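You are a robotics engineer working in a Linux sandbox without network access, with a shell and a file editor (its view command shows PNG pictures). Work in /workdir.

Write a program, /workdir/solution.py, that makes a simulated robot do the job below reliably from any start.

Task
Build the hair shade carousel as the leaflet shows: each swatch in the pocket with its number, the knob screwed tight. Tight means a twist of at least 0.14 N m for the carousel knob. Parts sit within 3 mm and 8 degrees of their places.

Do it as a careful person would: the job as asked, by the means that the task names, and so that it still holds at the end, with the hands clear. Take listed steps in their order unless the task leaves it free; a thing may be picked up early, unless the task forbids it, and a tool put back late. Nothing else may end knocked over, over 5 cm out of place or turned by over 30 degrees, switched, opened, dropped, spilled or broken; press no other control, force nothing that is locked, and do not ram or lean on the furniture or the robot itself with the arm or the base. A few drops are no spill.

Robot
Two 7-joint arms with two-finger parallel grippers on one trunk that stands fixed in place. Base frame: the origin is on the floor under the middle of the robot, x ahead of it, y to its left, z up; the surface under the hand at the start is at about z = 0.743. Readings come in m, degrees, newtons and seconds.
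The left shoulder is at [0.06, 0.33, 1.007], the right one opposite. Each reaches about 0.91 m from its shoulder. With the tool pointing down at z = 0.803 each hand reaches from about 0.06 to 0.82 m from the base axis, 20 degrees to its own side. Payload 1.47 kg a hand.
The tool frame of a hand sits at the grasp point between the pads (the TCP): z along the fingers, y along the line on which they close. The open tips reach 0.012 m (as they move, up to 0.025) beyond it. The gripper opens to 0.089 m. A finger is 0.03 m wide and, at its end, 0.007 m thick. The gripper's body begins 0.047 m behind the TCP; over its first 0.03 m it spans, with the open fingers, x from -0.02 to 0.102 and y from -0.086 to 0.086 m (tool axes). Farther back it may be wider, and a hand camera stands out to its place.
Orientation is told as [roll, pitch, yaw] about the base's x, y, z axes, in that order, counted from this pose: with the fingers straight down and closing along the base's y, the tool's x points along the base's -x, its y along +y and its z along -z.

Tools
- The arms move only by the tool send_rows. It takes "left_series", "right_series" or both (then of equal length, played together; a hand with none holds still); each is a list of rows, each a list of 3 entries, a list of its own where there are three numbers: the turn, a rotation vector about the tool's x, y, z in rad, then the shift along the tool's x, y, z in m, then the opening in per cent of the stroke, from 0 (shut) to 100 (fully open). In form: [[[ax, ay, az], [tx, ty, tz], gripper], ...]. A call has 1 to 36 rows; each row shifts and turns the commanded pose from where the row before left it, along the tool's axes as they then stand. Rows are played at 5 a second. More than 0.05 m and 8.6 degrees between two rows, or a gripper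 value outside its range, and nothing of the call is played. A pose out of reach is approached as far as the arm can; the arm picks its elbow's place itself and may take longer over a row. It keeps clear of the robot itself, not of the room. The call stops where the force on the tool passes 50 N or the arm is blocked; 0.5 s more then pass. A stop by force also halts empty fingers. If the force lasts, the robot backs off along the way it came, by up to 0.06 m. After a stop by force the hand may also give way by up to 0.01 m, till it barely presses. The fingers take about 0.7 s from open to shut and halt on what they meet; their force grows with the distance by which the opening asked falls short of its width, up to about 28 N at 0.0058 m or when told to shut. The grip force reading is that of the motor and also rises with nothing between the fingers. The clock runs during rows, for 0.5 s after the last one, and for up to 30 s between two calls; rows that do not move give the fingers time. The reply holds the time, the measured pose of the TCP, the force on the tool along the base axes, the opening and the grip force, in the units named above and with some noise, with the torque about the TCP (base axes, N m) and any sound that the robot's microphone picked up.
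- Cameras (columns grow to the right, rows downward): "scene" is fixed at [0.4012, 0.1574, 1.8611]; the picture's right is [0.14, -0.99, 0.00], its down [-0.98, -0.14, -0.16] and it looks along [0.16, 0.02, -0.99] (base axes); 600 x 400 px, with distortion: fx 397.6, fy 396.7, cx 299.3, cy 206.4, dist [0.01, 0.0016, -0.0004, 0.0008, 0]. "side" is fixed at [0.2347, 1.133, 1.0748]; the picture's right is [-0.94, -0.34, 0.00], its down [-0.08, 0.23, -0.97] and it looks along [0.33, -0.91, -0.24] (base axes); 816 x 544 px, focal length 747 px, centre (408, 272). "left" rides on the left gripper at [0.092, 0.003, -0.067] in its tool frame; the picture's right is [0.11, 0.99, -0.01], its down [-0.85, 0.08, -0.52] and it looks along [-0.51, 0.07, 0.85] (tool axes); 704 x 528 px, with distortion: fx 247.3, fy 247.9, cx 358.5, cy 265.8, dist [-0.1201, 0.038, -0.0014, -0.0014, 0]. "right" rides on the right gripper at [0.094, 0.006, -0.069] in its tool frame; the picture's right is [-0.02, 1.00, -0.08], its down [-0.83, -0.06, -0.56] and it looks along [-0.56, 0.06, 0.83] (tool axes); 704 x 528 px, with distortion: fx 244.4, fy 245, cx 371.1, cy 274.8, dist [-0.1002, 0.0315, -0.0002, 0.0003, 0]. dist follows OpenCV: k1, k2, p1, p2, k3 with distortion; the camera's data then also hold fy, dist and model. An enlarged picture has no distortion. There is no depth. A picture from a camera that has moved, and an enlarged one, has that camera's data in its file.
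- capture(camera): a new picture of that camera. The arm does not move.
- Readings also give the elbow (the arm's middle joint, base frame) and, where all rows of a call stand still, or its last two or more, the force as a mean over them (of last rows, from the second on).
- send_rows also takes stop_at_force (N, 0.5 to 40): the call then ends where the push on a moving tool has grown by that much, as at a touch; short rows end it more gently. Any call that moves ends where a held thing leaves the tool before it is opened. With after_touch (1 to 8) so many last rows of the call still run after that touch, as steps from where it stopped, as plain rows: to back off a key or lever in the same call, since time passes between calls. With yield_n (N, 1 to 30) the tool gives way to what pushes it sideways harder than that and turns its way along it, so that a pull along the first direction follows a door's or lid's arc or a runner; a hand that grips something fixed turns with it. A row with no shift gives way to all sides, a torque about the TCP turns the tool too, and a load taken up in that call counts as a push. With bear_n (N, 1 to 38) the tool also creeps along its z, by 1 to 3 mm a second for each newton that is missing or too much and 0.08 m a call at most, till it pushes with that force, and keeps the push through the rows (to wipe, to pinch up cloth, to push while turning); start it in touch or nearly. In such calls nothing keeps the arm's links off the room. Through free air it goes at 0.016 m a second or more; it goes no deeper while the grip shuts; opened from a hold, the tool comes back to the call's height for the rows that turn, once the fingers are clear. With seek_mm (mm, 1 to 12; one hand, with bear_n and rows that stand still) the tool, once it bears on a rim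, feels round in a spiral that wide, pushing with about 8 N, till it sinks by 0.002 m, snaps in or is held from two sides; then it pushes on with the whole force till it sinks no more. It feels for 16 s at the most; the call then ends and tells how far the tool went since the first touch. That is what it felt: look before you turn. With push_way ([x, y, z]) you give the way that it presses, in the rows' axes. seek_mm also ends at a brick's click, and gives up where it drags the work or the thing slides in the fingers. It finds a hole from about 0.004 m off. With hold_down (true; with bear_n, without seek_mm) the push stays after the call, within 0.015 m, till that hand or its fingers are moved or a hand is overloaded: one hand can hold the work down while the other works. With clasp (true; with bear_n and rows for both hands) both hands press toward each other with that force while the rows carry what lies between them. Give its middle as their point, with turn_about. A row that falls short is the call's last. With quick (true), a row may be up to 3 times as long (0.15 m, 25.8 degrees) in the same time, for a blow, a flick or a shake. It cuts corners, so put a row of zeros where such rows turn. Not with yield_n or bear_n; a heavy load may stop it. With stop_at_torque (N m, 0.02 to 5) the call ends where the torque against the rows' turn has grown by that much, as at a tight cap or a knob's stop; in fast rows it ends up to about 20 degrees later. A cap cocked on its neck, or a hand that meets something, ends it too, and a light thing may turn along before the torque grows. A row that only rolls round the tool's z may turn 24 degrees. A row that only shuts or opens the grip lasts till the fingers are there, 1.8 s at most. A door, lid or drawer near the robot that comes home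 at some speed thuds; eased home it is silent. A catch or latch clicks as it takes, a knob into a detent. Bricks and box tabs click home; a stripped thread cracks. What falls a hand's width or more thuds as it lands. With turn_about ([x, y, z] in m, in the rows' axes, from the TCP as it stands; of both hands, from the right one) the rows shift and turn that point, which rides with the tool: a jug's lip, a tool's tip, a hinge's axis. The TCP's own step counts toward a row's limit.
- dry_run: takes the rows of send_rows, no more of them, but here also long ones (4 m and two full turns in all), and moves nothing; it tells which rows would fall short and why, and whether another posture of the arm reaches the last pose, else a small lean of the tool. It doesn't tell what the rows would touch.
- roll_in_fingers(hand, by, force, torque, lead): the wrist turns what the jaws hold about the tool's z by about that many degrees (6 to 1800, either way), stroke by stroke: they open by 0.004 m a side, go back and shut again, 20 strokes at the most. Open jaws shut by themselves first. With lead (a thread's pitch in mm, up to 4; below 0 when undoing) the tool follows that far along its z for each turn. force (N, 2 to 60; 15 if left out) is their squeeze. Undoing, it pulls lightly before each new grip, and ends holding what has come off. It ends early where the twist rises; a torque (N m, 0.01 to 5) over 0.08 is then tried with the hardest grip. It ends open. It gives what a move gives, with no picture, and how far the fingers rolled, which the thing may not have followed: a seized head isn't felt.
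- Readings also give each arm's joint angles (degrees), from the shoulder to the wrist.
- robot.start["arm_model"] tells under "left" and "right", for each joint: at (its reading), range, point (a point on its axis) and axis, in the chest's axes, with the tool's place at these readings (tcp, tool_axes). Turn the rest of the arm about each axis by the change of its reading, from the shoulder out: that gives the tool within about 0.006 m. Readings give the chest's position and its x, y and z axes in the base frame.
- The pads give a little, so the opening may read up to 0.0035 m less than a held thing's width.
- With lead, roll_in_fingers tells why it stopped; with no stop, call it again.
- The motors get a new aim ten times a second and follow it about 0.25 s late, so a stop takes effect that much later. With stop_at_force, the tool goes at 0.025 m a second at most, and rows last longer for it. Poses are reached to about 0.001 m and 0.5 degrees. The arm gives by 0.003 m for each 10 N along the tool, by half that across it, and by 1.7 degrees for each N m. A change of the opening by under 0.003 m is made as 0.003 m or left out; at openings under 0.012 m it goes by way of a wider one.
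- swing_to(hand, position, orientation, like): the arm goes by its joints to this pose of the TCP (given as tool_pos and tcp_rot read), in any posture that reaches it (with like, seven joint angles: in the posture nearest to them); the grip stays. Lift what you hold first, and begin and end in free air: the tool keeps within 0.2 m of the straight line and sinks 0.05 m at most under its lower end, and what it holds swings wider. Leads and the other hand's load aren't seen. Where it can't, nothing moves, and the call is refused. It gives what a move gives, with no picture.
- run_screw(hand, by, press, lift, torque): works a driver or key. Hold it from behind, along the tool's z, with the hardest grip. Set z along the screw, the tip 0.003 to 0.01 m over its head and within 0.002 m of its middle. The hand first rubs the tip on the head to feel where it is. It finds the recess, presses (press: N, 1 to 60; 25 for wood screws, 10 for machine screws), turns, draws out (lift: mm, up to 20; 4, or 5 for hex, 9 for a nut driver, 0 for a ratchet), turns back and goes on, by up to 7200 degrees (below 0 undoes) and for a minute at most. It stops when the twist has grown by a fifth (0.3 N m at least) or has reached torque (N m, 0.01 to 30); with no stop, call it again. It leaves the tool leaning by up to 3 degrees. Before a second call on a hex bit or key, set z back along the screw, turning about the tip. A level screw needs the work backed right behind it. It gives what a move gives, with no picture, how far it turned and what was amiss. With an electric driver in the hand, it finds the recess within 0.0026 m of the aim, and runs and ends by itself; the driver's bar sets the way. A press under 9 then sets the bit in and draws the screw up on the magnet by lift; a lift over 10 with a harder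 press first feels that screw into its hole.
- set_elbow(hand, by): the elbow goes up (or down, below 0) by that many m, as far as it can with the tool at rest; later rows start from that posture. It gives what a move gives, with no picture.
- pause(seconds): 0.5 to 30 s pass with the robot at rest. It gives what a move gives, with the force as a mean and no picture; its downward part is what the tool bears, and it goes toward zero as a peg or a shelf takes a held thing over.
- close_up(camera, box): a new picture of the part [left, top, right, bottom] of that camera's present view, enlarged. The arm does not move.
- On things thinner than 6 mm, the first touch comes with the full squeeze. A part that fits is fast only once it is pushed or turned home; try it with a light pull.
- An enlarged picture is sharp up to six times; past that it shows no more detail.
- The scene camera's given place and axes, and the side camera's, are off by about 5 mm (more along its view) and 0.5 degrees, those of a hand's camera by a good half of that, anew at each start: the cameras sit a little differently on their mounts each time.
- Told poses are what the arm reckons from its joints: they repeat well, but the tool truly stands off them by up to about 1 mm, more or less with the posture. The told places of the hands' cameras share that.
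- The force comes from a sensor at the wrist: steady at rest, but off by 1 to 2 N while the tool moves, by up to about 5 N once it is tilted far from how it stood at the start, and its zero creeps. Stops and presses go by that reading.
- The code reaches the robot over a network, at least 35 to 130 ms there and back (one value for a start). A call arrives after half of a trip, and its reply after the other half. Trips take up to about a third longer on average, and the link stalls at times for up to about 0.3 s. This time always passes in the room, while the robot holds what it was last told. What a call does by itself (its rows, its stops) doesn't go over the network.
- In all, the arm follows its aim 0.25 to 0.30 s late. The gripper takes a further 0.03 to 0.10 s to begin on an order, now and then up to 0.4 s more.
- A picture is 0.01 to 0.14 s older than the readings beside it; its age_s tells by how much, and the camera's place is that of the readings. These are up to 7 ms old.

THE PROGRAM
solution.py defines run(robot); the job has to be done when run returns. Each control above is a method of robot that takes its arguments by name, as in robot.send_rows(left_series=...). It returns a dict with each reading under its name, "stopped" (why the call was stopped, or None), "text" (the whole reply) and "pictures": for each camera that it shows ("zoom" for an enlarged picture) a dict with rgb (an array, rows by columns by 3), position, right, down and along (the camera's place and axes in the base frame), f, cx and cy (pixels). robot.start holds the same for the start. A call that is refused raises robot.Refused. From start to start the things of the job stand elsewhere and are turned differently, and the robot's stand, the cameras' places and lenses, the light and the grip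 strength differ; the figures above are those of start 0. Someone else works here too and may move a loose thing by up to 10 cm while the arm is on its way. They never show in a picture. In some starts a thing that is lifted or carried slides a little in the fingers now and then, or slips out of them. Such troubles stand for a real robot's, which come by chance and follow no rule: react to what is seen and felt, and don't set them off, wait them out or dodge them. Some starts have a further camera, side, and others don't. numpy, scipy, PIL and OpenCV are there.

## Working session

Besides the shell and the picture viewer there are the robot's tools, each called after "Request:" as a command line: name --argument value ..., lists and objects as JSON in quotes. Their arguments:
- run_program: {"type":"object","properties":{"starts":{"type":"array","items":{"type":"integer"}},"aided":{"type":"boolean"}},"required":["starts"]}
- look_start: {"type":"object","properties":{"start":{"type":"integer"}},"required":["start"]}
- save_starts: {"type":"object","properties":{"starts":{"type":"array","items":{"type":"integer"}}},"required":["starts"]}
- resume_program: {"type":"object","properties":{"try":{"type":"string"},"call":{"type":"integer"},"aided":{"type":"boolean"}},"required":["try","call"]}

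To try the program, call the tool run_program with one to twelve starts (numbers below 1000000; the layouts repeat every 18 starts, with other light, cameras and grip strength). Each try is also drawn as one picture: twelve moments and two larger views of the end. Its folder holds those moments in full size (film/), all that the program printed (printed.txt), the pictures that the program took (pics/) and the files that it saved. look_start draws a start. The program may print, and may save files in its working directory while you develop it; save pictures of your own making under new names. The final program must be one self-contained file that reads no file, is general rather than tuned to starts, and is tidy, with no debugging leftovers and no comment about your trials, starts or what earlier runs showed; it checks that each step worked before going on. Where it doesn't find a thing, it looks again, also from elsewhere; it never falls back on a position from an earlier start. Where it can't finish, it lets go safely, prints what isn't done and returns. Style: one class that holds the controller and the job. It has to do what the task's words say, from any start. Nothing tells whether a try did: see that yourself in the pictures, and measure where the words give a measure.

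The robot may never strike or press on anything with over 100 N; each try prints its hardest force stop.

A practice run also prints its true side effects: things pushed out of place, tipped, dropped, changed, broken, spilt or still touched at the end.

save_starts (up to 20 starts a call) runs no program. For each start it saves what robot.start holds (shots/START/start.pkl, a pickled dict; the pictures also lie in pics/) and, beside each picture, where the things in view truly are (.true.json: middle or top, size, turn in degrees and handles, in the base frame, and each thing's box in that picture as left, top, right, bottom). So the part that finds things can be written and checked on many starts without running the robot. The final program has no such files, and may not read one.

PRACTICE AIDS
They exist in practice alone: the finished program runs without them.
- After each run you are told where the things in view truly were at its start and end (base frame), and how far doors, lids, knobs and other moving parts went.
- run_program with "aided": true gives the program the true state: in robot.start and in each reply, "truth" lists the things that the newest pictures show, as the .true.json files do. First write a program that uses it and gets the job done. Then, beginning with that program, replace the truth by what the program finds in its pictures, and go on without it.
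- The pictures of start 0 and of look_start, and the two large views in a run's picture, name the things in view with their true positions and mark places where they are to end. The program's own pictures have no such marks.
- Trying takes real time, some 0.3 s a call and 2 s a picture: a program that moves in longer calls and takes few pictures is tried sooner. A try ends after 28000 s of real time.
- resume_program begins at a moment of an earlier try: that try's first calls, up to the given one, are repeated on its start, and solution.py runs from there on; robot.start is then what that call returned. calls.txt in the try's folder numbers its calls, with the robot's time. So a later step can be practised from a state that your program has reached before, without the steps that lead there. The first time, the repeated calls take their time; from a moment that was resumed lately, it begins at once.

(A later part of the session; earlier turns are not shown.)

View /workdir/dev/ends_048_a.png

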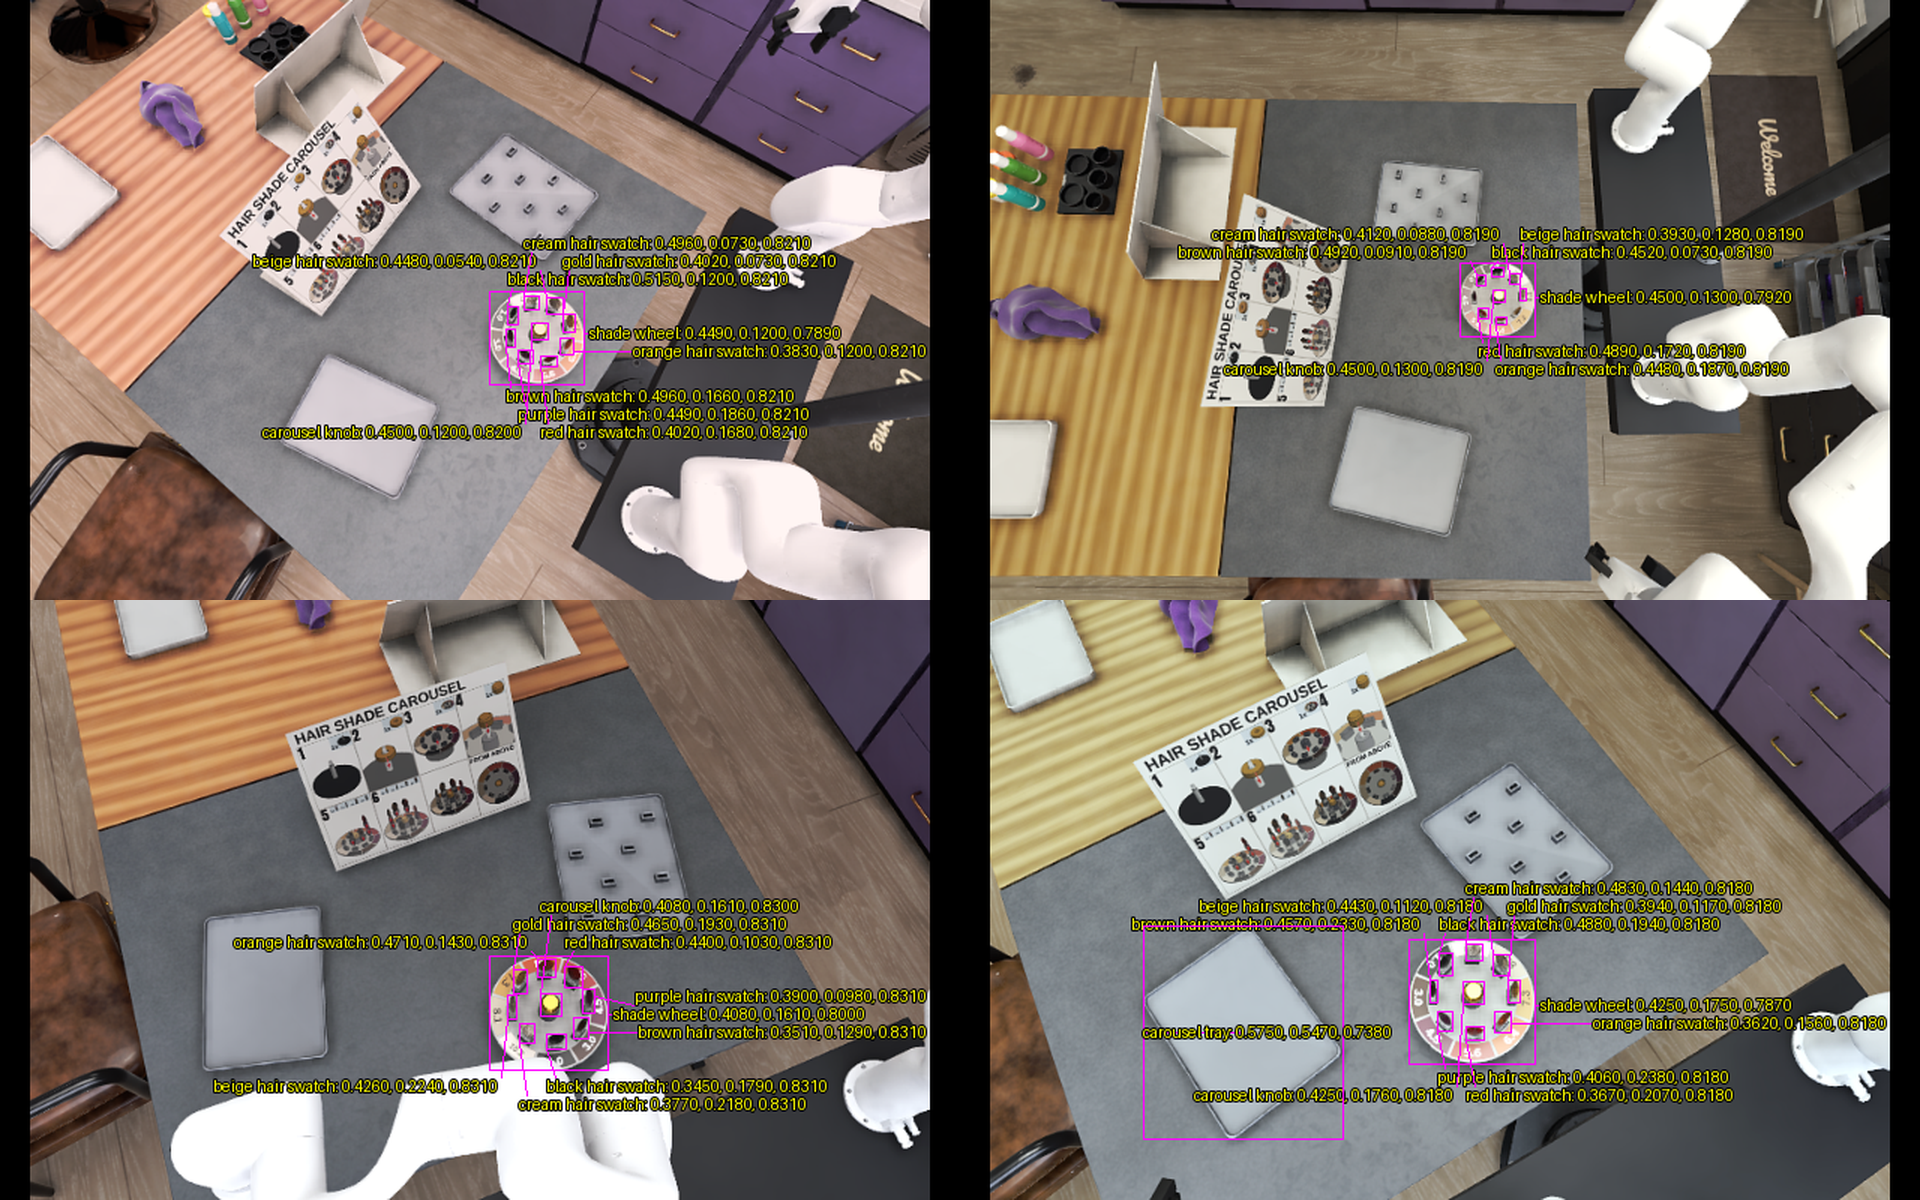

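View /workdir/dev/ends_048_b.png

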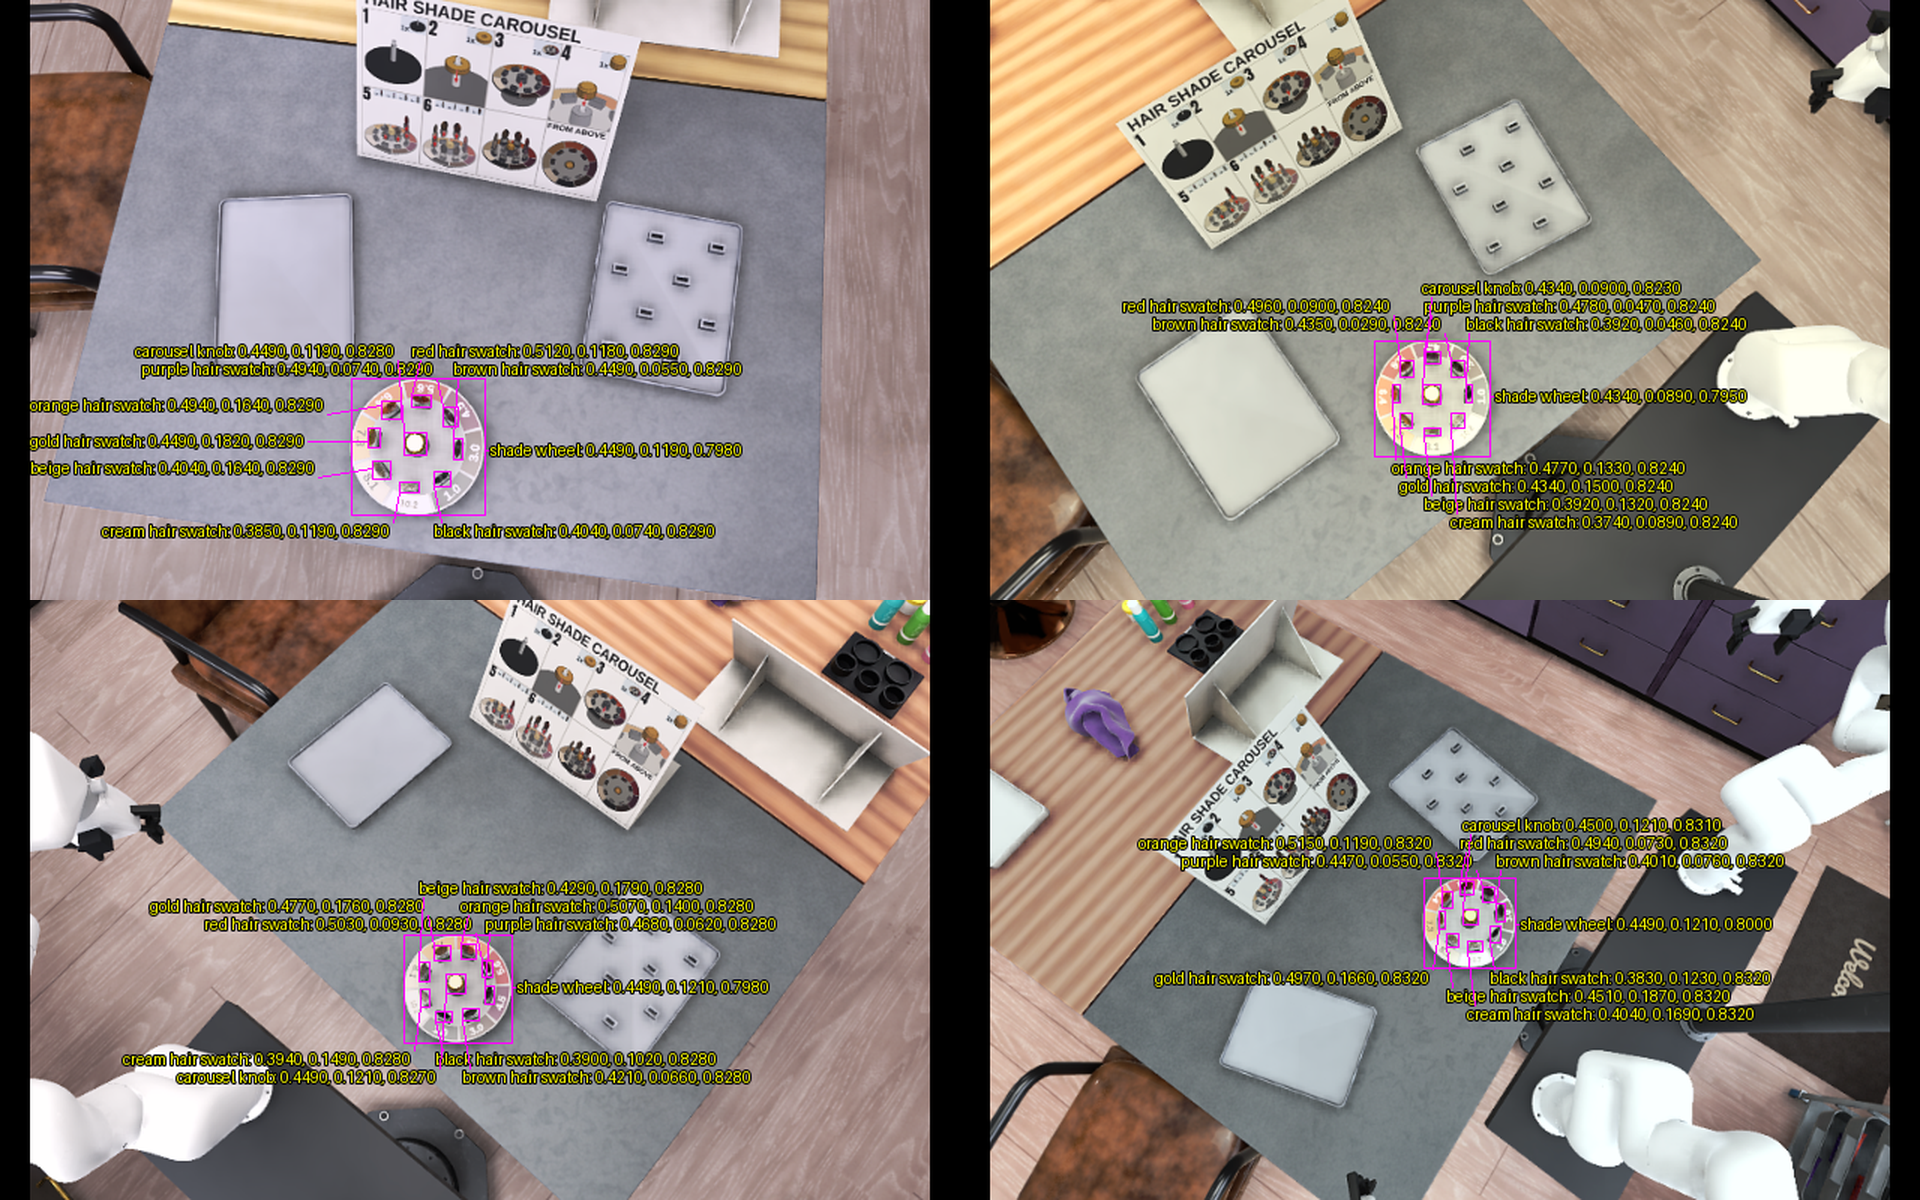

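```bash
cd /workdir && sed -n 1,30p solution.py && grep -n -A1 -E '^\s*def .*(shade|number|read|swatch|knob|tight)' solution.py | head -70 && grep -c '^class ' solution.py && grep -n -E 'open\(|truth|pickle|imwrite|\.save\(' solution.py; tail -45 solution.py
```

```text
"""Builds the hair shade carousel: ring, wheel and knob on the post, then the eight swatches.

Poses are 4 x 4 matrices, lengths are in metres and angles in degrees. The parts are described in
model units (about a millimetre; their true length is measured on the wheel), with the origin in
the middle of the underside and z up. A swatch's labels face along its x and -x.
"""
from itertools import islice, product
from types import SimpleNamespace

import cv2
import numpy as np
from numpy.linalg import inv, norm
from scipy import ndimage
from scipy.optimize import linear_sum_assignment
from scipy.signal import fftconvolve
from scipy.spatial import KDTree
from scipy.spatial.transform import Rotation

HANDS = ("left", "right")
SHOULDER = {"left": np.array([0.06, 0.33, 1.007]), "right": np.array([0.06, -0.33, 1.007])}
PARKED = {"left": (0.28, 0.64, 1.05), "right": (0.28, -0.64, 1.05)}
PARKED_JOINTS = (-55, -19, 0, 123, 0, 76, 0)
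UPPER_ARM, FOREARM, WRIST_OFFSET, HAND_LENGTH = 0.298, 0.351, 0.076, 0.247
STROKE = 0.089
EMPTY_GRIP = 0.003
MAX_SPIN = 150
MAX_LEAN = 53
UP = np.array([0, 0, 1.0])
WORK_AREA = ((0.22, 0.90), (-0.55, 0.85))
BUILDING_SITE = (0.45, 0.12)            # where both hands reach well from above
276:    def screw_on(self, knob):
277-        """Runs the knob down its thread stroke by stroke, then turns it on until it is tight."""
--
302:    def take_knob(self, hand, spin):
303-        """Grips the knob on the post with the wrist wound to the given spin."""
--
503:    def lift_carousel_off(self, shade):
504-        """Carries the carousel by its knob away from a swatch that lies under its rim."""
--
849:    def white_blocks(self, shade, view, point):
850-        """Rough poses for a swatch at bright patches of the size of its holder."""
--
891:    def spot_swatches(self, view, point):
892-        """Notes the poses of the missing swatches whose labels the picture shows."""
--
1473:    def number_templates(self):
1474-        """The eight numbers as patterns of 27 x 19 samples, with zero mean and unit length."""
--
1490:    def read_print(self, view, grey, frames, size, play):
1491-        """How like each number the print is in each frame, and where in the frame it fits best."""
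--
1503:    def read_wheel(self, pose, view):
1504-        """How like each number the print beside each pocket is, be it dark or light."""
--
1525:    def match_label(self, shade, guess, view, span):
1526-        """Shifts a swatch's guessed pose across the line of sight to where its number shows."""
--
1652:    def lettering(shade):
1653-        """The outlines of a number, about the middle of its label."""
1
            np.stack([np.interp((stations + shift) % run[-1], run, axis) for axis in closed.T], 1)
            for shift in (-0.4, 0, 0.4))
        chord = norm(after - before, axis=1)[:, None]
        samples = np.hstack([points, 0 * chord, (after - before) / chord, 0 * chord, chord / chord])
        return samples[chord[:, 0] > 0.76]

    def moved_edges(self, pose, edges):
        return np.hstack([self.apply(pose, edges[:, :3]), edges[:, 3:6] @ pose[:3, :3].T,
                          edges[:, 6:]])

    @staticmethod
    def frame(shift=(0, 0, 0), turn=(0, 0, 0)):
        pose = np.eye(4)
        pose[:3, :3] = cv2.Rodrigues(np.radians(np.array(turn, float)))[0]
        pose[:3, 3] = shift
        return pose

    @staticmethod
    def apply(pose, points):
        return np.asarray(points) @ pose[:3, :3].T + pose[:3, 3]

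    @staticmethod
    def turn_of(pose):
        return Rotation.from_matrix(pose[:3, :3]).as_rotvec(degrees=True)

    @staticmethod
    def turn_between(first, second):
        """The shortest turn that takes one direction to another."""
        axis = np.cross(first, second)
        return axis / (norm(axis) + 1e-12) * np.degrees(np.arctan2(norm(axis), first @ second))

    @staticmethod
    def tilt_of(pose):
        return np.degrees(np.arccos(np.clip(pose[2, 2], -1, 1)))

    @staticmethod
    def bearing(vector):
        return np.degrees(np.arctan2(vector[1], vector[0]))

    def raised(self, pose, height):
        return self.frame((0, 0, height)) @ pose


def run(robot):
    CarouselBuilder(robot).build()
```

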